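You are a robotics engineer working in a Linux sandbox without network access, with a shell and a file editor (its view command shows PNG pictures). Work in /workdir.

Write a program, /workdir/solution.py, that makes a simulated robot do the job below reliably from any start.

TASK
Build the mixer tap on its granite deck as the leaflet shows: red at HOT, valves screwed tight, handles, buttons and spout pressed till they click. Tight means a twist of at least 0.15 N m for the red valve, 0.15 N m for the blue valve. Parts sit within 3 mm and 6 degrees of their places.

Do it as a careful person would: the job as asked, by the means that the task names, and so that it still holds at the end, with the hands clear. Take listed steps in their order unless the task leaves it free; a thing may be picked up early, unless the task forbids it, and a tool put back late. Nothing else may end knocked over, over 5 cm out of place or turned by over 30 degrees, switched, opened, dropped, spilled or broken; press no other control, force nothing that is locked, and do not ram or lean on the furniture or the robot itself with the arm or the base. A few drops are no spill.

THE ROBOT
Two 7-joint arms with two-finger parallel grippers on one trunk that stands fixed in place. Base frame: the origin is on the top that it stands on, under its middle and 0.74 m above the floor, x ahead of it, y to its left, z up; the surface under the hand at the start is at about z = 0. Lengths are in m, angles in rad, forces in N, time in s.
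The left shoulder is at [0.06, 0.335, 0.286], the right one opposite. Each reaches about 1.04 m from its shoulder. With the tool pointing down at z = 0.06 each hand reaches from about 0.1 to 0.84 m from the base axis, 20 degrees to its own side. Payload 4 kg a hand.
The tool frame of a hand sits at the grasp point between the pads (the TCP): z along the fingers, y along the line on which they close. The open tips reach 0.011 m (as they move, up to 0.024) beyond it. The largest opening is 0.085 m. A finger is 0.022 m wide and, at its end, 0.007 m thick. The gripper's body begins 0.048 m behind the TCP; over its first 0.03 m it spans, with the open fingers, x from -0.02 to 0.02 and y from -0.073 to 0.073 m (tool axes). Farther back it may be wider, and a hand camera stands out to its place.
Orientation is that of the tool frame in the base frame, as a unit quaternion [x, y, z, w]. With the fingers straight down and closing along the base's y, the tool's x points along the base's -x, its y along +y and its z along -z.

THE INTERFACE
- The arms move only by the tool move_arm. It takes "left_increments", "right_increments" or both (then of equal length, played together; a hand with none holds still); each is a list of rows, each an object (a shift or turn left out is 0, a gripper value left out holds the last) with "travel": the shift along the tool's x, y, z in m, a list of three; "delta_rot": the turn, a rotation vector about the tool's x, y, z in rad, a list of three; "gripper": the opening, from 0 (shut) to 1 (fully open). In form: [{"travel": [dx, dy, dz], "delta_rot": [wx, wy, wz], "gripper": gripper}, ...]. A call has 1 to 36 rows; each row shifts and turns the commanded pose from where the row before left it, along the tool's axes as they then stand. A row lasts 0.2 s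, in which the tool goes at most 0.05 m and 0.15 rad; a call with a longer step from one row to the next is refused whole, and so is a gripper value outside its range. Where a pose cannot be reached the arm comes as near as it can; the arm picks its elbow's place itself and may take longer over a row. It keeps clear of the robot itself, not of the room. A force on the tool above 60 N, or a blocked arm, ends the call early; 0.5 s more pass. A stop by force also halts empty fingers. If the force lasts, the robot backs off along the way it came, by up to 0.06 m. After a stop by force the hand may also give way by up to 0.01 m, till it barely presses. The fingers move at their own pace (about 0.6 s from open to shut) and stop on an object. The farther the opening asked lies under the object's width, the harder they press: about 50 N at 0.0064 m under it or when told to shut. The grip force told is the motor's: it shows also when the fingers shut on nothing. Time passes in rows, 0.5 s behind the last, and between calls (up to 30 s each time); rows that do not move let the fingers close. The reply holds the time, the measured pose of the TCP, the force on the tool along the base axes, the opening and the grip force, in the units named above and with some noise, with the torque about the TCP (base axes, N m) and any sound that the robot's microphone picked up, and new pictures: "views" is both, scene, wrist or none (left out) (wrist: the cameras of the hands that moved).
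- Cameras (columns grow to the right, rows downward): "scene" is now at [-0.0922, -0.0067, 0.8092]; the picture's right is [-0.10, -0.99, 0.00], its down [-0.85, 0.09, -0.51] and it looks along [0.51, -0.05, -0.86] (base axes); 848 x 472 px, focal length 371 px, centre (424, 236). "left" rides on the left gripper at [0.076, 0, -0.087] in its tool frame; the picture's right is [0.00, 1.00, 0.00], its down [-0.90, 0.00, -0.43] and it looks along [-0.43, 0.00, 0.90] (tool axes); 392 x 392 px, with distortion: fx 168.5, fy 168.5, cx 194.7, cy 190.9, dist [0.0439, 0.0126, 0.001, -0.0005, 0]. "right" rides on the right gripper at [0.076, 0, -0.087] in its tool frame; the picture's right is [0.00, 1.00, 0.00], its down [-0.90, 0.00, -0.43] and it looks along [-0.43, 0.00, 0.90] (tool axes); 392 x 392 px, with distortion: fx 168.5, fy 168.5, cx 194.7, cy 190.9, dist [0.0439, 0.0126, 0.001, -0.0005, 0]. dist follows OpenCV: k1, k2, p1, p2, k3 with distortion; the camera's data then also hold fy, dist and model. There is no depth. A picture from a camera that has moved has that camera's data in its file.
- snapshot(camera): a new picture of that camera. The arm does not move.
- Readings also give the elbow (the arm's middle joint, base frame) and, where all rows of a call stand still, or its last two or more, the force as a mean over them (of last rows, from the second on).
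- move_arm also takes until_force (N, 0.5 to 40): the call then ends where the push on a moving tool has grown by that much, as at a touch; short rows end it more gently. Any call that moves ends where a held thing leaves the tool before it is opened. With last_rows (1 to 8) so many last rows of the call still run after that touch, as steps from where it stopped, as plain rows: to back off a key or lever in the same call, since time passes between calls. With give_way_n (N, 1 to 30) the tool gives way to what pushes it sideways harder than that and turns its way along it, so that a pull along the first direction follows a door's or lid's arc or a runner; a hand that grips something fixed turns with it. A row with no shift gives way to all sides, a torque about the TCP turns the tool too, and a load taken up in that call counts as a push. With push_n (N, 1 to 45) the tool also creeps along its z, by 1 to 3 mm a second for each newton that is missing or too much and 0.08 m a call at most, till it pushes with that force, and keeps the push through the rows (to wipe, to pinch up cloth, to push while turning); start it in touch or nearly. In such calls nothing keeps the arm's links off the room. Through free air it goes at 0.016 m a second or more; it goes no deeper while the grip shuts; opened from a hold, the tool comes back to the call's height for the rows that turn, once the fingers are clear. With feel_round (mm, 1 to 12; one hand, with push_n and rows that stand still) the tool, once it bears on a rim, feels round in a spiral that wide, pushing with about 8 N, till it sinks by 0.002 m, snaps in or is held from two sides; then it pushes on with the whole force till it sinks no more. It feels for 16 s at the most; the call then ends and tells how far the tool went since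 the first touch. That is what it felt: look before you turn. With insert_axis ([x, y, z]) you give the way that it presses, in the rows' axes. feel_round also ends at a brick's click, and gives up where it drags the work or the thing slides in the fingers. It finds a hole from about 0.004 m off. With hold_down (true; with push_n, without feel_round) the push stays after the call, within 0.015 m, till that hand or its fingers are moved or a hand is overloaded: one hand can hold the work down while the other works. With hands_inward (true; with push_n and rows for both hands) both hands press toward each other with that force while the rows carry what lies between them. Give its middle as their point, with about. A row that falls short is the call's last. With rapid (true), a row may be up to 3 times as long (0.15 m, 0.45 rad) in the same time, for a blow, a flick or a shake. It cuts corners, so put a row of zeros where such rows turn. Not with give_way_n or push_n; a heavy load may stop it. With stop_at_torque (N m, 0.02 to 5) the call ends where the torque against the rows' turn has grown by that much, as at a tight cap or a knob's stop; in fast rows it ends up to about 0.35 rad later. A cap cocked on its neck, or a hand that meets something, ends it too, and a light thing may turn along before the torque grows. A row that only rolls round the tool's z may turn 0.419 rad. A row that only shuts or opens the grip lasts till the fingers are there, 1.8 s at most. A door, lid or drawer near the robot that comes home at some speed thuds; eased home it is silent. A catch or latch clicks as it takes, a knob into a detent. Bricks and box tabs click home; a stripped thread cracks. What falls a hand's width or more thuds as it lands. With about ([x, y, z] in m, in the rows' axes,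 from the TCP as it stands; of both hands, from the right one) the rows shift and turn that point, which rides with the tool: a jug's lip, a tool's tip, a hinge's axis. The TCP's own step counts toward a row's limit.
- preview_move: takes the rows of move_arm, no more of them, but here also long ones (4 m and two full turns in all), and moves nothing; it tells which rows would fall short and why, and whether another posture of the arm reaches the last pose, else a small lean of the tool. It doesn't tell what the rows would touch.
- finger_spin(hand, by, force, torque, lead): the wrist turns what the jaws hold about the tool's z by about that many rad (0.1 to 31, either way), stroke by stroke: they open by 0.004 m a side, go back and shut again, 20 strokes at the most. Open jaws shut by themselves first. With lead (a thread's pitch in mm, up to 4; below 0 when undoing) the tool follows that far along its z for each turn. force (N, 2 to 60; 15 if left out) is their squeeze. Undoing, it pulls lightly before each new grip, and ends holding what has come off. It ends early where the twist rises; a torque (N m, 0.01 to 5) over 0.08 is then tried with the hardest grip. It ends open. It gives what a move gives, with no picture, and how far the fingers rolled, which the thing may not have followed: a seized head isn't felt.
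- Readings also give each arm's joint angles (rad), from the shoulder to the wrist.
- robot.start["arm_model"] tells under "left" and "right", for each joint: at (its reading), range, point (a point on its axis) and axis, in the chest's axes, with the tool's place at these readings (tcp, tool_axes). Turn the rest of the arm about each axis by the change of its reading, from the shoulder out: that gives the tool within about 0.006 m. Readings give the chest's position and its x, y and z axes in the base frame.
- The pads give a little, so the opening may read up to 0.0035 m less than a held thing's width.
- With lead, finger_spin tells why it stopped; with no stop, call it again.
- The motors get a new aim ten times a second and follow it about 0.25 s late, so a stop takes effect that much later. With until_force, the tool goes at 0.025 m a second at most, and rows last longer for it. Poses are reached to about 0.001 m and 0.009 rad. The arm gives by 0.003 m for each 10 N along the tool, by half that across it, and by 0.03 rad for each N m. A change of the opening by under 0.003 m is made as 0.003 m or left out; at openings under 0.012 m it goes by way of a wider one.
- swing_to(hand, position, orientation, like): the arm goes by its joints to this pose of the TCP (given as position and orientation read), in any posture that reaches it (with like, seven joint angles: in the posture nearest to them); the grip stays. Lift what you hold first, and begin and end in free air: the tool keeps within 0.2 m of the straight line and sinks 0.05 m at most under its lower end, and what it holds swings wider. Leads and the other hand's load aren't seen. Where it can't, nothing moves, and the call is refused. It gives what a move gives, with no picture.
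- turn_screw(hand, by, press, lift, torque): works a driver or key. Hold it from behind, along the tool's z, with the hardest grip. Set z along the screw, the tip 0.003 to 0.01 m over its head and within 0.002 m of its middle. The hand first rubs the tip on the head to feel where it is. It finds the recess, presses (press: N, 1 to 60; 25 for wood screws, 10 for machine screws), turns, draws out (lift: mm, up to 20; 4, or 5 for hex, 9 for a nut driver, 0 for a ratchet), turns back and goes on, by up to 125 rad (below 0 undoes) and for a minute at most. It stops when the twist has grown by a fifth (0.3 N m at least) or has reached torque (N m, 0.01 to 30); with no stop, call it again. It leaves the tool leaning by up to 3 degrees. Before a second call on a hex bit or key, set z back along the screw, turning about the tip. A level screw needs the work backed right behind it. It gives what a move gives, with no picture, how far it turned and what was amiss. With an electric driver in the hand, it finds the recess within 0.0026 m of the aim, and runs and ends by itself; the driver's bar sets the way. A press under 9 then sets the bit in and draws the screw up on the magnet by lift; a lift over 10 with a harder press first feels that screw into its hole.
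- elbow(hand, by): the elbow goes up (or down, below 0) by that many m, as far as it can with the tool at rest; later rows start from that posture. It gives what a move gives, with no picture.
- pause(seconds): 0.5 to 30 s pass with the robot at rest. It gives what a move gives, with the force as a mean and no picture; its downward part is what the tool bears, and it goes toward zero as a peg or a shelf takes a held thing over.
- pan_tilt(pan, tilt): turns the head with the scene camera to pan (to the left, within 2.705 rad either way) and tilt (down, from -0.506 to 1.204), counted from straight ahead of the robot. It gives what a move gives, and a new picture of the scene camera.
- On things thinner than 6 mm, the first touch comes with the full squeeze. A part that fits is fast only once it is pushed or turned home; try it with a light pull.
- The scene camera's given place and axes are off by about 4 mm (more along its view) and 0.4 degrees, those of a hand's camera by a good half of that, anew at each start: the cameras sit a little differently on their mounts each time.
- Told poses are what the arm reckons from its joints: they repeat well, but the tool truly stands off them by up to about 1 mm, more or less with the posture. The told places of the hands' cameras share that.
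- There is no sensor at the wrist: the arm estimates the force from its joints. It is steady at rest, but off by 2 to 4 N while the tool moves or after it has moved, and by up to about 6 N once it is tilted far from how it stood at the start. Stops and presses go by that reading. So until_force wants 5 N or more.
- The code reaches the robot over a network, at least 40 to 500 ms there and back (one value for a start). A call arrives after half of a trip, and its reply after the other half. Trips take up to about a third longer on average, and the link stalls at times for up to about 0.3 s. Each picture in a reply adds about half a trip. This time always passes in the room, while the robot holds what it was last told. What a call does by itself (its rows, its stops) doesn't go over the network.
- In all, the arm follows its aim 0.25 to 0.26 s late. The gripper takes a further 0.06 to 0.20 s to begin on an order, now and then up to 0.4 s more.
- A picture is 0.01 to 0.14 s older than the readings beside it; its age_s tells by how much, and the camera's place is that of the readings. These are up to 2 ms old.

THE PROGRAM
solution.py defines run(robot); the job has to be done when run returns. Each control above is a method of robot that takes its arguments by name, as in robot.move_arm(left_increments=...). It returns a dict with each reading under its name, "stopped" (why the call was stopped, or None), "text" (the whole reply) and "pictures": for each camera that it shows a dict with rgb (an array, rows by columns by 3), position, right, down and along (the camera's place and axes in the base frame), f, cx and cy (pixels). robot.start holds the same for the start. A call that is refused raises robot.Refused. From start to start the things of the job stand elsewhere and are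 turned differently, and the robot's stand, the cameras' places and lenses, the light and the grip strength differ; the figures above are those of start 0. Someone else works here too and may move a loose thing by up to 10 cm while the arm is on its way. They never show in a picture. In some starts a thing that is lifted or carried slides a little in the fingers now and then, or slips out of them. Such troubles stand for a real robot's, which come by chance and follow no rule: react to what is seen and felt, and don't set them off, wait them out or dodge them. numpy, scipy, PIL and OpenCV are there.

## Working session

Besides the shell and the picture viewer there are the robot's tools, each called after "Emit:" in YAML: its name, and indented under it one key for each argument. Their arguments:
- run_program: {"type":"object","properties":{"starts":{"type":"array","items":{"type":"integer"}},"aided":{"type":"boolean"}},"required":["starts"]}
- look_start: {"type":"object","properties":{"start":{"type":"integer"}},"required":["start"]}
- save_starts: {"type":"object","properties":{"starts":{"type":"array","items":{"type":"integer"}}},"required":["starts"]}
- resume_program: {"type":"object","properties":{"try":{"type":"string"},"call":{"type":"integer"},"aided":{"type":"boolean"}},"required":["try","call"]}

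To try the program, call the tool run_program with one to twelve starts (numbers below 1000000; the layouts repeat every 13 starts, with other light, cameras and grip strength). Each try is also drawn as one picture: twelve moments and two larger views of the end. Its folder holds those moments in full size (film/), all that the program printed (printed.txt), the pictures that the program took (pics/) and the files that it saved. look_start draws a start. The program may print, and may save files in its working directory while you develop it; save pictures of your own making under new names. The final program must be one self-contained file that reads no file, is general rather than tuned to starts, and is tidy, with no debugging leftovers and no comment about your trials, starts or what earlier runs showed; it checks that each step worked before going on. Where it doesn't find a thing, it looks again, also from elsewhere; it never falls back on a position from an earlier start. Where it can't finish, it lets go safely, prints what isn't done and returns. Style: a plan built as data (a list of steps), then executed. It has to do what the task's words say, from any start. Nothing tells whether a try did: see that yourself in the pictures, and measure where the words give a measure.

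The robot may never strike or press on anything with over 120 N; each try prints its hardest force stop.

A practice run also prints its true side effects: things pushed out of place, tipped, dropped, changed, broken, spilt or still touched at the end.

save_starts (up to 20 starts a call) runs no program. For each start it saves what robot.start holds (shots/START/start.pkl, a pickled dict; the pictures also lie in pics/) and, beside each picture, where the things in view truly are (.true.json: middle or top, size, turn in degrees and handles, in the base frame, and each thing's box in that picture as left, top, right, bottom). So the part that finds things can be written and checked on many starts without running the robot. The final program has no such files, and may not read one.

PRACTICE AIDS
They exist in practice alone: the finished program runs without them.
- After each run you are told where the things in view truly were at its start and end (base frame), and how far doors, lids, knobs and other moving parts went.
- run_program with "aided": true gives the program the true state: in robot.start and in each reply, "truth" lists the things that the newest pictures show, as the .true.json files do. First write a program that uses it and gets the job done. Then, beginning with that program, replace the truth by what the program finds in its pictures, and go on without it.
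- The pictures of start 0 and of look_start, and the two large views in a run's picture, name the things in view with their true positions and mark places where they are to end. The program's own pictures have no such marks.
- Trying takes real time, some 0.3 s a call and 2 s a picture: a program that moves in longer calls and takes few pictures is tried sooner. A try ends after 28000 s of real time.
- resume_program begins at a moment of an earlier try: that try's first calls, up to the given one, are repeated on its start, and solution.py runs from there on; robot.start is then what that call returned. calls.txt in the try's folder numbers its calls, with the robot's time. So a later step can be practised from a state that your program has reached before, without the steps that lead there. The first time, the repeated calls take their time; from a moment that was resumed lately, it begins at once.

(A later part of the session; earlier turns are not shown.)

Emit:
run_program:
  starts: [0,1,2,3,5,6,7,8,9,10,11,12]
  aided: true

```text
start 0: the program ran to its end; ended at 13 s after 7 calls; force stops 0; side effects: none; picture: runs/007_start0/film.png
truly, at the start (base frame, m): granite tap deck middle [0.437, -0.135, 0.062], turned 124.0 degrees; cover plate middle [0.725, -0.352, 0.022], turned -139.0 degrees; flat rosette middle [0.723, -0.18, 0.014], turned 131.0 degrees; bell shroud middle [0.368, 0.144, 0.024], turned 133.0 degrees; spline sleeve middle [0.322, 0.193, 0.017], turned 133.0 degrees; flat rosette middle [0.667, -0.229, 0.014], turned 131.0 degrees; bell shroud middle [0.317, 0.096, 0.024], turned 133.0 degrees; spline sleeve middle [0.278, 0.152, 0.017], turned 133.0 degrees; tall spout collar middle [0.612, -0.291, 0.024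], turned 131.0 degrees; spout bush middle [0.582, -0.363, 0.014], turned 131.0 degrees; red valve middle [0.712, -0.277, 0.04], turned 131.0 degrees; cross handle middle [0.257, 0.05, 0.026], turned 133.0 degrees; red button middle [0.234, 0.199, 0.018], turned 133.0 degrees; blue valve middle [0.765, -0.231, 0.04], turned 131.0 degrees; cross handle middle [0.199, -0.005, 0.026], turned 133.0 degrees; blue button middle [0.275, 0.238, 0.018], turned 133.0 degrees
truly, at the end (base frame, m): granite tap deck middle [0.437, -0.135, 0.062], turned 124.0 degrees; cover plate middle [0.725, -0.352, 0.022], turned -139.0 degrees; flat rosette middle [0.723, -0.18, 0.014], turned 131.0 degrees; bell shroud middle [0.368, 0.144, 0.024], turned 133.0 degrees; spline sleeve middle [0.322, 0.193, 0.017], turned 133.0 degrees; flat rosette middle [0.667, -0.229, 0.014], turned 131.0 degrees; bell shroud middle [0.317, 0.096, 0.024], turned 133.0 degrees; spline sleeve middle [0.278, 0.152, 0.017], turned 133.0 degrees; tall spout collar middle [0.612, -0.291, 0.024], turned 131.0 degrees; spout bush middle [0.582, -0.363, 0.014], turned 131.0 degrees; red valve middle [0.712, -0.277, 0.04], turned 131.0 degrees; cross handle middle [0.257, 0.05, 0.026], turned 133.0 degrees; red button middle [0.234, 0.199, 0.018], turned 133.0 degrees; blue valve middle [0.765, -0.231, 0.04], turned 131.0 degrees; cross handle middle [0.199, -0.005, 0.026], turned 133.0 degrees; blue button middle [0.275, 0.238, 0.018], turned 133.0 degrees

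start 1: the program ran to its end; ended at 15 s after 7 calls; force stops 0; side effects: none; picture: runs/007_start1/film.png
truly, at the start (base frame, m): granite tap deck middle [0.441, -0.174, 0.062], turned 134.0 degrees; cover plate middle [0.712, -0.401, 0.022], turned -126.0 degrees; flat rosette middle [0.673, -0.233, 0.014], turned 144.0 degrees; bell shroud middle [0.374, 0.062, 0.024], turned 133.0 degrees; spline sleeve middle [0.327, 0.112, 0.017], turned 133.0 degrees; flat rosette middle [0.628, -0.294, 0.014], turned 144.0 degrees; bell shroud middle [0.323, 0.014, 0.024], turned 133.0 degrees; spline sleeve middle [0.283, 0.071, 0.017], turned 133.0 degrees; tall spout collar middle [0.589, -0.366, 0.024], turned 144.0 degrees; spout bush middle [0.575, -0.443, 0.014], turned 144.0 degrees; red valve middle [0.683, -0.33, 0.04], turned 144.0 degrees; cross handle middle [0.263, -0.031, 0.026], turned 133.0 degrees; red button middle [0.239, 0.118, 0.018], turned 133.0 degrees; blue valve middle [0.725, -0.274, 0.04], turned 144.0 degrees; cross handle middle [0.205, -0.087, 0.026], turned 133.0 degrees; blue button middle [0.28, 0.157, 0.018], turned 133.0 degrees
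truly, at the end (base frame, m): granite tap deck middle [0.441, -0.174, 0.062], turned 134.0 degrees; cover plate middle [0.712, -0.401, 0.022], turned -126.0 degrees; flat rosette middle [0.673, -0.233, 0.014], turned 144.0 degrees; bell shroud middle [0.374, 0.062, 0.024], turned 133.0 degrees; spline sleeve middle [0.327, 0.112, 0.017], turned 133.0 degrees; flat rosette middle [0.628, -0.294, 0.014], turned 144.0 degrees; bell shroud middle [0.323, 0.014, 0.024], turned 133.0 degrees; spline sleeve middle [0.283, 0.071, 0.017], turned 133.0 degrees; tall spout collar middle [0.589, -0.366, 0.024], turned 144.0 degrees; spout bush middle [0.575, -0.443, 0.014], turned 144.0 degrees; red valve middle [0.683, -0.33, 0.04], turned 144.0 degrees; cross handle middle [0.263, -0.031, 0.026], turned 133.0 degrees; red button middle [0.239, 0.118, 0.018], turned 133.0 degrees; blue valve middle [0.725, -0.274, 0.04], turned 144.0 degrees; cross handle middle [0.205, -0.087, 0.026], turned 133.0 degrees; blue button middle [0.28, 0.157, 0.018], turned 133.0 degrees

start 2: the program ran to its end; ended at 18 s after 7 calls; force stops 0; side effects: none; picture: runs/007_start2/film.png
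truly, at the start (base frame, m): granite tap deck middle [0.459, 0.005, 0.062], turned 69.0 degrees; cover plate middle [0.445, -0.397, 0.022], turned 173.0 degrees; flat rosette middle [0.572, -0.28, 0.014], turned 83.0 degrees; bell shroud middle [0.565, 0.217, 0.024], turned 90.0 degrees; spline sleeve middle [0.565, 0.285, 0.017], turned 90.0 degrees; flat rosette middle [0.498, -0.271, 0.014], turned 83.0 degrees; bell shroud middle [0.495, 0.217, 0.024], turned 90.0 degrees; spline sleeve middle [0.505, 0.285, 0.017], turned 90.0 degrees; tall spout collar middle [0.415, -0.272, 0.024], turned 83.0 degrees; spout bush middle [0.341, -0.298, 0.014], turned 83.0 degrees; red valve middle [0.493, -0.337, 0.04], turned 83.0 degrees; cross handle middle [0.42, 0.225, 0.026], turned 90.0 degrees; red button middle [0.505, 0.35, 0.018], turned 90.0 degrees; blue valve middle [0.562, -0.346, 0.04], turned 83.0 degrees; cross handle middle [0.34, 0.225, 0.026], turned 90.0 degrees; blue button middle [0.562, 0.35, 0.018], turned 90.0 degrees
truly, at the end (base frame, m): granite tap deck middle [0.459, 0.005, 0.062], turned 69.0 degrees; cover plate middle [0.445, -0.397, 0.022], turned 173.0 degrees; flat rosette middle [0.572, -0.28, 0.014], turned 83.0 degrees; bell shroud middle [0.565, 0.217, 0.024], turned 90.0 degrees; spline sleeve middle [0.565, 0.285, 0.017], turned 90.0 degrees; flat rosette middle [0.498, -0.271, 0.014], turned 83.0 degrees; bell shroud middle [0.495, 0.217, 0.024], turned 90.0 degrees; spline sleeve middle [0.505, 0.285, 0.017], turned 90.0 degrees; tall spout collar middle [0.415, -0.272, 0.024], turned 83.0 degrees; spout bush middle [0.341, -0.298, 0.014], turned 83.0 degrees; red valve middle [0.493, -0.337, 0.04], turned 83.0 degrees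; cross handle middle [0.42, 0.225, 0.026], turned 90.0 degrees; red button middle [0.505, 0.35, 0.018], turned 90.0 degrees; blue valve middle [0.562, -0.346, 0.04], turned 83.0 degrees; cross handle middle [0.34, 0.225, 0.026], turned 90.0 degrees; blue button middle [0.562, 0.35, 0.018], turned 90.0 degrees

start 3: the program ran to its end; ended at 14 s after 7 calls; force stops 0; side effects: none; picture: runs/007_start3/film.png
truly, at the start (base frame, m): granite tap deck middle [0.454, -0.142, 0.062], turned 125.0 degrees; cover plate middle [0.74, -0.372, 0.022], turned -138.0 degrees; flat rosette middle [0.737, -0.2, 0.014], turned 132.0 degrees; bell shroud middle [0.395, 0.12, 0.024], turned 131.0 degrees; spline sleeve middle [0.35, 0.171, 0.017], turned 131.0 degrees; flat rosette middle [0.681, -0.25, 0.014], turned 132.0 degrees; bell shroud middle [0.342, 0.074, 0.024], turned 131.0 degrees; spline sleeve middle [0.305, 0.131, 0.017], turned 131.0 degrees; tall spout collar middle [0.627, -0.312, 0.024], turned 132.0 degrees; spout bush middle [0.598, -0.385, 0.014], turned 132.0 degrees; red valve middle [0.727, -0.297, 0.04], turned 132.0 degrees; cross handle middle [0.28, 0.03, 0.026], turned 131.0 degrees; red button middle [0.262, 0.18, 0.018], turned 131.0 degrees; blue valve middle [0.779, -0.251, 0.04], turned 132.0 degrees; cross handle middle [0.22, -0.023, 0.026], turned 131.0 degrees; blue button middle [0.305, 0.218, 0.018], turned 131.0 degrees
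truly, at the end (base frame, m): granite tap deck middle [0.454, -0.142, 0.062], turned 125.0 degrees; cover plate middle [0.74, -0.372, 0.022], turned -138.0 degrees; flat rosette middle [0.737, -0.2, 0.014], turned 132.0 degrees; bell shroud middle [0.395, 0.12, 0.024], turned 131.0 degrees; spline sleeve middle [0.35, 0.171, 0.017], turned 131.0 degrees; flat rosette middle [0.681, -0.25, 0.014], turned 132.0 degrees; bell shroud middle [0.342, 0.074, 0.024], turned 131.0 degrees; spline sleeve middle [0.305, 0.131, 0.017], turned 131.0 degrees; tall spout collar middle [0.627, -0.312, 0.024], turned 132.0 degrees; spout bush middle [0.598, -0.385, 0.014], turned 132.0 degrees; red valve middle [0.727, -0.297, 0.04], turned 132.0 degrees; cross handle middle [0.28, 0.03, 0.026], turned 131.0 degrees; red button middle [0.262, 0.18, 0.018], turned 131.0 degrees; blue valve middle [0.779, -0.251, 0.04], turned 132.0 degrees; cross handle middle [0.22, -0.023, 0.026], turned 131.0 degrees; blue button middle [0.305, 0.218, 0.018], turned 131.0 degrees

start 5: the program ran to its end; ended at 24 s after 7 calls; force stops 0; side effects: none; picture: runs/007_start5/film.png
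truly, at the start (base frame, m): granite tap deck middle [0.475, 0.1, 0.062], turned 97.0 degrees; cover plate middle [0.478, -0.293, 0.022], turned -174.0 degrees; flat rosette middle [0.576, -0.151, 0.014], turned 96.0 degrees; bell shroud middle [0.565, 0.317, 0.024], turned 90.0 degrees; spline sleeve middle [0.565, 0.385, 0.017], turned 90.0 degrees; flat rosette middle [0.501, -0.159, 0.014], turned 96.0 degrees; bell shroud middle [0.495, 0.317, 0.024], turned 90.0 degrees; spline sleeve middle [0.505, 0.385, 0.017], turned 90.0 degrees; tall spout collar middle [0.421, -0.179, 0.024], turned 96.0 degrees; spout bush middle [0.355, -0.221, 0.014], turned 96.0 degrees; red valve middle [0.511, -0.224, 0.04], turned 96.0 degrees; cross handle middle [0.42, 0.325, 0.026], turned 90.0 degrees; red button middle [0.505, 0.45, 0.018], turned 90.0 degrees; blue valve middle [0.581, -0.217, 0.04], turned 96.0 degrees; cross handle middle [0.34, 0.325, 0.026], turned 90.0 degrees; blue button middle [0.562, 0.45, 0.018], turned 90.0 degrees
truly, at the end (base frame, m): granite tap deck middle [0.475, 0.1, 0.062], turned 97.0 degrees; cover plate middle [0.478, -0.293, 0.022], turned -174.0 degrees; flat rosette middle [0.576, -0.151, 0.014], turned 96.0 degrees; bell shroud middle [0.565, 0.317, 0.024], turned 90.0 degrees; spline sleeve middle [0.565, 0.385, 0.017], turned 90.0 degrees; flat rosette middle [0.501, -0.159, 0.014], turned 96.0 degrees; bell shroud middle [0.495, 0.317, 0.024], turned 90.0 degrees; spline sleeve middle [0.505, 0.385, 0.017], turned 90.0 degrees; tall spout collar middle [0.421, -0.179, 0.024], turned 96.0 degrees; spout bush middle [0.355, -0.221, 0.014], turned 96.0 degrees; red valve middle [0.511, -0.224, 0.04], turned 96.0 degrees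; cross handle middle [0.42, 0.325, 0.026], turned 90.0 degrees; red button middle [0.505, 0.45, 0.018], turned 90.0 degrees; blue valve middle [0.581, -0.217, 0.04], turned 96.0 degrees; cross handle middle [0.34, 0.325, 0.026], turned 90.0 degrees; blue button middle [0.562, 0.45, 0.018], turned 90.0 degrees

start 6: the program ran to its end; ended at 16 s after 7 calls; force stops 0; side effects: none; picture: runs/007_start6/film.png
truly, at the start (base frame, m): granite tap deck middle [0.377, -0.071, 0.062], turned 128.0 degrees; cover plate middle [0.653, -0.28, 0.022], turned -133.0 degrees; flat rosette middle [0.633, -0.109, 0.014], turned 137.0 degrees; bell shroud middle [0.333, 0.175, 0.024], turned 124.0 degrees; spline sleeve middle [0.295, 0.232, 0.017], turned 124.0 degrees; flat rosette middle [0.582, -0.164, 0.014], turned 137.0 degrees; bell shroud middle [0.275, 0.136, 0.024], turned 124.0 degrees; spline sleeve middle [0.245, 0.198, 0.017], turned 124.0 degrees; tall spout collar middle [0.534, -0.232, 0.024], turned 137.0 degrees; spout bush middle [0.512, -0.307, 0.014], turned 137.0 degrees; red valve middle [0.632, -0.206, 0.04], turned 137.0 degrees; cross handle middle [0.208, 0.101, 0.026], turned 124.0 degrees; red button middle [0.209, 0.252, 0.018], turned 124.0 degrees; blue valve middle [0.68, -0.155, 0.04], turned 137.0 degrees; cross handle middle [0.142, 0.056, 0.026], turned 124.0 degrees; blue button middle [0.256, 0.284, 0.018], turned 124.0 degrees
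truly, at the end (base frame, m): granite tap deck middle [0.377, -0.071, 0.062], turned 128.0 degrees; cover plate middle [0.653, -0.28, 0.022], turned -133.0 degrees; flat rosette middle [0.633, -0.109, 0.014], turned 137.0 degrees; bell shroud middle [0.333, 0.175, 0.024], turned 124.0 degrees; spline sleeve middle [0.295, 0.232, 0.017], turned 124.0 degrees; flat rosette middle [0.582, -0.164, 0.014], turned 137.0 degrees; bell shroud middle [0.275, 0.136, 0.024], turned 124.0 degrees; spline sleeve middle [0.245, 0.198, 0.017], turned 124.0 degrees; tall spout collar middle [0.534, -0.232, 0.024], turned 137.0 degrees; spout bush middle [0.512, -0.307, 0.014], turned 137.0 degrees; red valve middle [0.632, -0.206, 0.04], turned 137.0 degrees; cross handle middle [0.208, 0.101, 0.026], turned 124.0 degrees; red button middle [0.209, 0.252, 0.018], turned 124.0 degrees; blue valve middle [0.68, -0.155, 0.04], turned 137.0 degrees; cross handle middle [0.142, 0.056, 0.026], turned 124.0 degrees; blue button middle [0.256, 0.284, 0.018], turned 124.0 degrees

start 7: the program ran to its end; ended at 24 s after 7 calls; force stops 0; side effects: none; picture: runs/007_start7/film.png
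truly, at the start (base frame, m): granite tap deck middle [0.504, 0.089, 0.062], turned 103.0 degrees; cover plate middle [0.458, -0.279, 0.022], turned -176.0 degrees; flat rosette middle [0.561, -0.141, 0.014], turned 94.0 degrees; bell shroud middle [0.557, 0.326, 0.024], turned 89.0 degrees; spline sleeve middle [0.559, 0.394, 0.017], turned 89.0 degrees; flat rosette middle [0.486, -0.146, 0.014], turned 94.0 degrees; bell shroud middle [0.487, 0.327, 0.024], turned 89.0 degrees; spline sleeve middle [0.499, 0.395, 0.017], turned 89.0 degrees; tall spout collar middle [0.405, -0.162, 0.024], turned 94.0 degrees; spout bush middle [0.337, -0.201, 0.014], turned 94.0 degrees; red valve middle [0.493, -0.212, 0.04], turned 94.0 degrees; cross handle middle [0.413, 0.336, 0.026], turned 89.0 degrees; red button middle [0.5, 0.46, 0.018], turned 89.0 degrees; blue valve middle [0.563, -0.207, 0.04], turned 94.0 degrees; cross handle middle [0.333, 0.338, 0.026], turned 89.0 degrees; blue button middle [0.557, 0.459, 0.018], turned 89.0 degrees
truly, at the end (base frame, m): granite tap deck middle [0.504, 0.089, 0.062], turned 103.0 degrees; cover plate middle [0.458, -0.279, 0.022], turned -176.0 degrees; flat rosette middle [0.561, -0.141, 0.014], turned 94.0 degrees; bell shroud middle [0.557, 0.326, 0.024], turned 89.0 degrees; spline sleeve middle [0.559, 0.394, 0.017], turned 89.0 degrees; flat rosette middle [0.486, -0.146, 0.014], turned 94.0 degrees; bell shroud middle [0.487, 0.327, 0.024], turned 89.0 degrees; spline sleeve middle [0.499, 0.395, 0.017], turned 89.0 degrees; tall spout collar middle [0.405, -0.162, 0.024], turned 94.0 degrees; spout bush middle [0.337, -0.201, 0.014], turned 94.0 degrees; red valve middle [0.493, -0.212, 0.04], turned 94.0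 degrees; cross handle middle [0.413, 0.336, 0.026], turned 89.0 degrees; red button middle [0.5, 0.46, 0.018], turned 89.0 degrees; blue valve middle [0.563, -0.207, 0.04], turned 94.0 degrees; cross handle middle [0.333, 0.338, 0.026], turned 89.0 degrees; blue button middle [0.557, 0.459, 0.018], turned 89.0 degrees

start 8: the program ran to its end; ended at 16 s after 7 calls; force stops 0; side effects: none; picture: runs/007_start8/film.png
truly, at the start (base frame, m): granite tap deck middle [0.487, -0.025, 0.062], turned 85.0 degrees; cover plate middle [0.421, -0.403, 0.022], turned -178.0 degrees; flat rosette middle [0.528, -0.268, 0.014], turned 92.0 degrees; bell shroud middle [0.566, 0.216, 0.024], turned 92.0 degrees; spline sleeve middle [0.563, 0.284, 0.017], turned 92.0 degrees; flat rosette middle [0.453, -0.271, 0.014], turned 92.0 degrees; bell shroud middle [0.496, 0.214, 0.024], turned 92.0 degrees; spline sleeve middle [0.503, 0.282, 0.017], turned 92.0 degrees; tall spout collar middle [0.372, -0.285, 0.024], turned 92.0 degrees; spout bush middle [0.303, -0.322, 0.014], turned 92.0 degrees; red valve middle [0.459, -0.336, 0.04], turned 92.0 degrees; cross handle middle [0.42, 0.219, 0.026], turned 92.0 degrees; red button middle [0.501, 0.347, 0.018], turned 92.0 degrees; blue valve middle [0.529, -0.334, 0.04], turned 92.0 degrees; cross handle middle [0.34, 0.216, 0.026], turned 92.0 degrees; blue button middle [0.558, 0.349, 0.018], turned 92.0 degrees
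truly, at the end (base frame, m): granite tap deck middle [0.487, -0.025, 0.062], turned 85.0 degrees; cover plate middle [0.421, -0.403, 0.022], turned -178.0 degrees; flat rosette middle [0.528, -0.268, 0.014], turned 92.0 degrees; bell shroud middle [0.566, 0.216, 0.024], turned 92.0 degrees; spline sleeve middle [0.563, 0.284, 0.017], turned 92.0 degrees; flat rosette middle [0.453, -0.271, 0.014], turned 92.0 degrees; bell shroud middle [0.496, 0.214, 0.024], turned 92.0 degrees; spline sleeve middle [0.503, 0.282, 0.017], turned 92.0 degrees; tall spout collar middle [0.372, -0.285, 0.024], turned 92.0 degrees; spout bush middle [0.303, -0.322, 0.014], turned 92.0 degrees; red valve middle [0.459, -0.336, 0.04], turned 92.0 degrees; cross handle middle [0.42, 0.219, 0.026], turned 92.0 degrees; red button middle [0.501, 0.347, 0.018], turned 92.0 degrees; blue valve middle [0.529, -0.334, 0.04], turned 92.0 degrees; cross handle middle [0.34, 0.216, 0.026], turned 92.0 degrees; blue button middle [0.558, 0.349, 0.018], turned 92.0 degrees

start 9: the program ran to its end; ended at 13 s after 7 calls; force stops 0; side effects: none; picture: runs/007_start9/film.png
truly, at the start (base frame, m): granite tap deck middle [0.452, -0.141, 0.062], turned 128.0 degrees; cover plate middle [0.722, -0.363, 0.022], turned -133.0 degrees; flat rosette middle [0.701, -0.191, 0.014], turned 137.0 degrees; bell shroud middle [0.387, 0.129, 0.024], turned 135.0 degrees; spline sleeve middle [0.339, 0.177, 0.017], turned 135.0 degrees; flat rosette middle [0.651, -0.247, 0.014], turned 137.0 degrees; bell shroud middle [0.338, 0.079, 0.024], turned 135.0 degrees; spline sleeve middle [0.297, 0.134, 0.017], turned 135.0 degrees; tall spout collar middle [0.603, -0.315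, 0.024], turned 137.0 degrees; spout bush middle [0.582, -0.39, 0.014], turned 137.0 degrees; red valve middle [0.701, -0.289, 0.04], turned 137.0 degrees; cross handle middle [0.279, 0.032, 0.026], turned 135.0 degrees; red button middle [0.251, 0.18, 0.018], turned 135.0 degrees; blue valve middle [0.749, -0.238, 0.04], turned 137.0 degrees; cross handle middle [0.223, -0.025, 0.026], turned 135.0 degrees; blue button middle [0.291, 0.221, 0.018], turned 135.0 degrees
truly, at the end (base frame, m): granite tap deck middle [0.452, -0.141, 0.062], turned 128.0 degrees; cover plate middle [0.722, -0.363, 0.022], turned -133.0 degrees; flat rosette middle [0.701, -0.191, 0.014], turned 137.0 degrees; bell shroud middle [0.387, 0.129, 0.024], turned 135.0 degrees; spline sleeve middle [0.339, 0.177, 0.017], turned 135.0 degrees; flat rosette middle [0.651, -0.247, 0.014], turned 137.0 degrees; bell shroud middle [0.338, 0.079, 0.024], turned 135.0 degrees; spline sleeve middle [0.297, 0.134, 0.017], turned 135.0 degrees; tall spout collar middle [0.603, -0.315, 0.024], turned 137.0 degrees; spout bush middle [0.582, -0.39, 0.014], turned 137.0 degrees; red valve middle [0.701, -0.289, 0.04], turned 137.0 degrees; cross handle middle [0.279, 0.032, 0.026], turned 135.0 degrees; red button middle [0.251, 0.18, 0.018], turned 135.0 degrees; blue valve middle [0.749, -0.238, 0.04], turned 137.0 degrees; cross handle middle [0.223, -0.025, 0.026], turned 135.0 degrees; blue button middle [0.291, 0.221, 0.018], turned 135.0 degrees

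start 10: the program ran to its end; ended at 23 s after 7 calls; force stops 0; side effects: none; picture: runs/007_start10/film.png
truly, at the start (base frame, m): granite tap deck middle [0.475, 0.042, 0.062], turned 93.0 degrees; cover plate middle [0.505, -0.333, 0.022], turned 176.0 degrees; flat rosette middle [0.626, -0.211, 0.014], turned 86.0 degrees; bell shroud middle [0.614, 0.273, 0.024], turned 89.0 degrees; spline sleeve middle [0.616, 0.341, 0.017], turned 89.0 degrees; flat rosette middle [0.552, -0.205, 0.014], turned 86.0 degrees; bell shroud middle [0.544, 0.275, 0.024], turned 89.0 degrees; spline sleeve middle [0.556, 0.342, 0.017], turned 89.0 degrees; tall spout collar middle [0.469, -0.21, 0.024], turned 86.0 degrees; spout bush middle [0.397, -0.239, 0.014], turned 86.0 degrees; red valve middle [0.55, -0.271, 0.04], turned 86.0 degrees; cross handle middle [0.469, 0.285, 0.026], turned 89.0 degrees; red button middle [0.557, 0.407, 0.018], turned 89.0 degrees; blue valve middle [0.619, -0.276, 0.04], turned 86.0 degrees; cross handle middle [0.389, 0.287, 0.026], turned 89.0 degrees; blue button middle [0.614, 0.406, 0.018], turned 89.0 degrees
truly, at the end (base frame, m): granite tap deck middle [0.475, 0.042, 0.062], turned 93.0 degrees; cover plate middle [0.505, -0.333, 0.022], turned 176.0 degrees; flat rosette middle [0.626, -0.211, 0.014], turned 86.0 degrees; bell shroud middle [0.614, 0.273, 0.024], turned 89.0 degrees; spline sleeve middle [0.616, 0.341, 0.017], turned 89.0 degrees; flat rosette middle [0.552, -0.205, 0.014], turned 86.0 degrees; bell shroud middle [0.544, 0.275, 0.024], turned 89.0 degrees; tall spout collar middle [0.469, -0.21, 0.024], turned 86.0 degrees; spout bush middle [0.397, -0.239, 0.014], turned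 86.0 degrees; red valve middle [0.55, -0.271, 0.04], turned 86.0 degrees; cross handle middle [0.469, 0.285, 0.026], turned 89.0 degrees; red button middle [0.557, 0.407, 0.018], turned 89.0 degrees; blue valve middle [0.619, -0.276, 0.04], turned 86.0 degrees; cross handle middle [0.389, 0.287, 0.026], turned 89.0 degrees; blue button middle [0.614, 0.406, 0.018], turned 89.0 degrees; swan neck spout middle [0.423, 0.405, 0.091], turned 88.0 degrees

start 11: the program ran to its end; ended at 14 s after 7 calls; force stops 0; side effects: none; picture: runs/007_start11/film.png
truly, at the start (base frame, m): granite tap deck middle [0.484, -0.128, 0.062], turned 128.0 degrees; cover plate middle [0.692, -0.405, 0.022], turned -137.0 degrees; flat rosette middle [0.684, -0.232, 0.014], turned 133.0 degrees; bell shroud middle [0.387, 0.058, 0.024], turned 135.0 degrees; spline sleeve middle [0.339, 0.106, 0.017], turned 135.0 degrees; flat rosette middle [0.629, -0.284, 0.014], turned 133.0 degrees; bell shroud middle [0.338, 0.009, 0.024], turned 135.0 degrees; spline sleeve middle [0.297, 0.064, 0.017], turned 135.0 degrees; tall spout collar middle [0.577, -0.348, 0.024], turned 133.0 degrees; spout bush middle [0.551, -0.422, 0.014], turned 133.0 degrees; red valve middle [0.677, -0.33, 0.04], turned 133.0 degrees; cross handle middle [0.279, -0.039, 0.026], turned 135.0 degrees; red button middle [0.251, 0.11, 0.018], turned 135.0 degrees; blue valve middle [0.728, -0.282, 0.04], turned 133.0 degrees; cross handle middle [0.223, -0.095, 0.026], turned 135.0 degrees; blue button middle [0.291, 0.15, 0.018], turned 135.0 degrees
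truly, at the end (base frame, m): granite tap deck middle [0.484, -0.128, 0.062], turned 128.0 degrees; cover plate middle [0.692, -0.405, 0.022], turned -137.0 degrees; flat rosette middle [0.684, -0.232, 0.014], turned 133.0 degrees; bell shroud middle [0.387, 0.058, 0.024], turned 135.0 degrees; spline sleeve middle [0.339, 0.106, 0.017], turned 135.0 degrees; flat rosette middle [0.629, -0.284, 0.014], turned 133.0 degrees; bell shroud middle [0.338, 0.009, 0.024], turned 135.0 degrees; spline sleeve middle [0.297, 0.064, 0.017], turned 135.0 degrees; tall spout collar middle [0.577, -0.348, 0.024], turned 133.0 degrees; spout bush middle [0.551, -0.422, 0.014], turned 133.0 degrees; red valve middle [0.677, -0.33, 0.04], turned 133.0 degrees; cross handle middle [0.279, -0.039, 0.026], turned 135.0 degrees; red button middle [0.251, 0.11, 0.018], turned 135.0 degrees; blue valve middle [0.728, -0.282, 0.04], turned 133.0 degrees; cross handle middle [0.223, -0.095, 0.026], turned 135.0 degrees; blue button middle [0.291, 0.15, 0.018], turned 135.0 degrees

start 12: the program ran to its end; ended at 16 s after 7 calls; force stops 0; side effects: none; picture: runs/007_start12/film.png
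truly, at the start (base frame, m): granite tap deck middle [0.427, -0.119, 0.062], turned 126.0 degrees; cover plate middle [0.721, -0.336, 0.022], turned -131.0 degrees; flat rosette middle [0.696, -0.165, 0.014], turned 139.0 degrees; bell shroud middle [0.373, 0.136, 0.024], turned 135.0 degrees; spline sleeve middle [0.325, 0.184, 0.017], turned 135.0 degrees; flat rosette middle [0.647, -0.221, 0.014], turned 139.0 degrees; bell shroud middle [0.323, 0.087, 0.024], turned 135.0 degrees; spline sleeve middle [0.282, 0.142, 0.017], turned 135.0 degrees; tall spout collar middle [0.601, -0.29, 0.024], turned 139.0 degrees; spout bush middle [0.581, -0.366, 0.014], turned 139.0 degrees; red valve middle [0.698, -0.263, 0.04], turned 139.0 degrees; cross handle middle [0.264, 0.04, 0.026], turned 135.0 degrees; red button middle [0.237, 0.189, 0.018], turned 135.0 degrees; blue valve middle [0.744, -0.21, 0.04], turned 139.0 degrees; cross handle middle [0.207, -0.016, 0.026], turned 135.0 degrees; blue button middle [0.277, 0.229, 0.018], turned 135.0 degrees
truly, at the end (base frame, m): granite tap deck middle [0.427, -0.119, 0.062], turned 126.0 degrees; cover plate middle [0.721, -0.336, 0.022], turned -131.0 degrees; flat rosette middle [0.696, -0.165, 0.014], turned 139.0 degrees; bell shroud middle [0.373, 0.136, 0.024], turned 135.0 degrees; spline sleeve middle [0.325, 0.184, 0.017], turned 135.0 degrees; flat rosette middle [0.647, -0.221, 0.014], turned 139.0 degrees; bell shroud middle [0.323, 0.087, 0.024], turned 135.0 degrees; spline sleeve middle [0.282, 0.142, 0.017], turned 135.0 degrees; tall spout collar middle [0.601, -0.29, 0.024], turned 139.0 degrees; spout bush middle [0.581, -0.366, 0.014], turned 139.0 degrees; red valve middle [0.698,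 -0.263, 0.04], turned 139.0 degrees; cross handle middle [0.264, 0.04, 0.026], turned 135.0 degrees; red button middle [0.237, 0.189, 0.018], turned 135.0 degrees; blue valve middle [0.744, -0.21, 0.04], turned 139.0 degrees; cross handle middle [0.207, -0.016, 0.026], turned 135.0 degrees; blue button middle [0.277, 0.229, 0.018], turned 135.0 degrees
```

```bash
cd /workdir; cut -c1-260 runs/007_start5/trace.txt; for s in 0 1 2 3 6 7 8 9 10 11 12; do sed -n '/swing_to/p' runs/007_start$s/trace.txt | sed 's/.*J \[/J [/' | tr '\n' ' '; echo; done; python3 - <<'E'
import pickle,cv2,numpy as np
ims=[]
for s in (0,1,2,5,8,11):
    L=pickle.load(open(f'runs/007_start{s}/log.pkl','rb'))
    ims.append(L[0]['pic']['rgb'][:,:,::-1])
cv2.imwrite('v/a.png',np.vstack([np.hstack(ims[i:i+2]) for i in (0,2,4)]))
E
```

```text
1 0.8 L 1   [398.3 484.  380.3] yaw -0.0 tilt [2. 0.] F [-0.7, 0.9, 0.4] T [-0.25, -0.08, -0.03] w 0.0852 0.1 J [0.1, 0.1, 0.6, 1.5, -0.1, 1.5, -2.6]  
2 13.8 L swing_to   [329.9 500.2 420.2] yaw 118.5 tilt [ 0. -0.] F [0.1, -0.1, 0.6] T [-0.16, 0.1, 0.02] w 0.0852 0.1 J [-0.3, 0.0, 0.3, 1.5, 0.0, 1.6, 1.6]  
3 14.7 R 1   [375.3  31.2 380.3] yaw -0.2 tilt [0. 0.] F [-0.5, -0.1, 0.1] T [-0.03, 0.01, 0.06] w 0.0852 0.1 J [0.9, 0.4, 0.0, 1.1, -0.0, 1.6, 2.3]  
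4 19.1 R swing_to   [ 330.  -500.3  420. ] yaw -118.7 tilt [ 5.5 -1.4] F [-0.3, 1.0, -0.5] T [-0.35, 0.09, 0.21] w 0.0852 0.1 J [-0.5, 0.0, 0.1, 1.5, -0.0, 1.6, 1.6]  
5 20.3 R pan_tilt {'pan': 0.0, 'tilt': 0.95}  [ 330.1 -500.1  420.1] yaw -118.6 tilt [ 5.5 -1.4] F [-0.4, 0.9, -0.4] T [-0.33, 0.09, 0.21] w 0.0852 0.0 J [-0.5, 0.0, 0.1, 1.5, -0.0, 1.6, 1.6] pic0 
6 21.8 R pan_tilt {'pan': 0.35, 'tilt': 1.1}  [ 330.1 -500.1  420.1] yaw -118.6 tilt [ 5.5 -1.4] F [-0.4, 0.9, -0.4] T [-0.33, 0.08, 0.22] w 0.0852 0.0 J [-0.5, 0.0, 0.1, 1.5, -0.0, 1.6, 1.6] pic1 
7 23.4 R pan_tilt {'pan': -0.35, 'tilt': 0.95}  [ 330.1 -500.1  420.1] yaw -118.6 tilt [ 5.5 -1.4] F [-0.3, 0.9, -0.4] T [-0.34, 0.08, 0.21] w 0.0852 0.1 J [-0.5, 0.0, 0.1, 1.5, -0.0, 1.6, 1.6] pic2 
J [-0.5, 0.0, 0.0, 1.5, -0.0, 1.6, 1.6]   J [-0.5, 0.0, 0.0, 1.5, -0.0, 1.6, 1.6]   
J [-0.6, 0.0, -0.0, 1.5, -0.0, 1.6, 1.6]   J [-0.6, 0.0, -0.1, 1.5, 0.0, 1.6, 1.6]   
J [-0.1, 0.0, 0.5, 1.5, 0.0, 1.6, 1.6]   J [-0.5, 0.0, 0.1, 1.5, -0.0, 1.6, 1.6]   
J [-0.4, 0.0, 0.2, 1.5, -0.0, 1.6, 1.6]   J [-0.3, 0.0, 0.3, 1.5, -0.0, 1.6, 1.6]   
J [-0.6, 0.0, -0.1, 1.5, 0.0, 1.6, 1.6]   J [-0.4, 0.0, 0.2, 1.5, 0.0, 1.6, 1.6]   
J [-0.3, 0.0, 0.2, 1.5, 0.0, 1.6, 1.6]   J [-0.4, 0.0, 0.2, 1.5, -0.0, 1.6, 1.6]   
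J [-0.6, 0.0, -0.1, 1.5, 0.0, 1.6, 1.6]   J [-0.5, 0.0, 0.1, 1.5, -0.0, 1.6, 1.6]   
J [-0.6, 0.0, -0.1, 1.5, 0.0, 1.6, 1.6]   J [-0.6, 0.0, -0.1, 1.5, 0.0, 1.6, 1.6]   
J [-1.0, 0.0, -0.4, 1.5, 0.0, 1.6, 1.6]   J [-0.4, 0.0, 0.2, 1.5, -0.0, 1.6, 1.6]   
J [-0.6, 0.0, -0.1, 1.5, 0.0, 1.6, 1.6]   J [-0.6, 0.0, -0.1, 1.5, -0.0, 1.6, 1.6]   
J [-0.4, 0.0, 0.1, 1.5, -0.0, 1.6, 1.6]   J [-0.6, 0.0, -0.1, 1.5, 0.0, 1.6, 1.6]   
```

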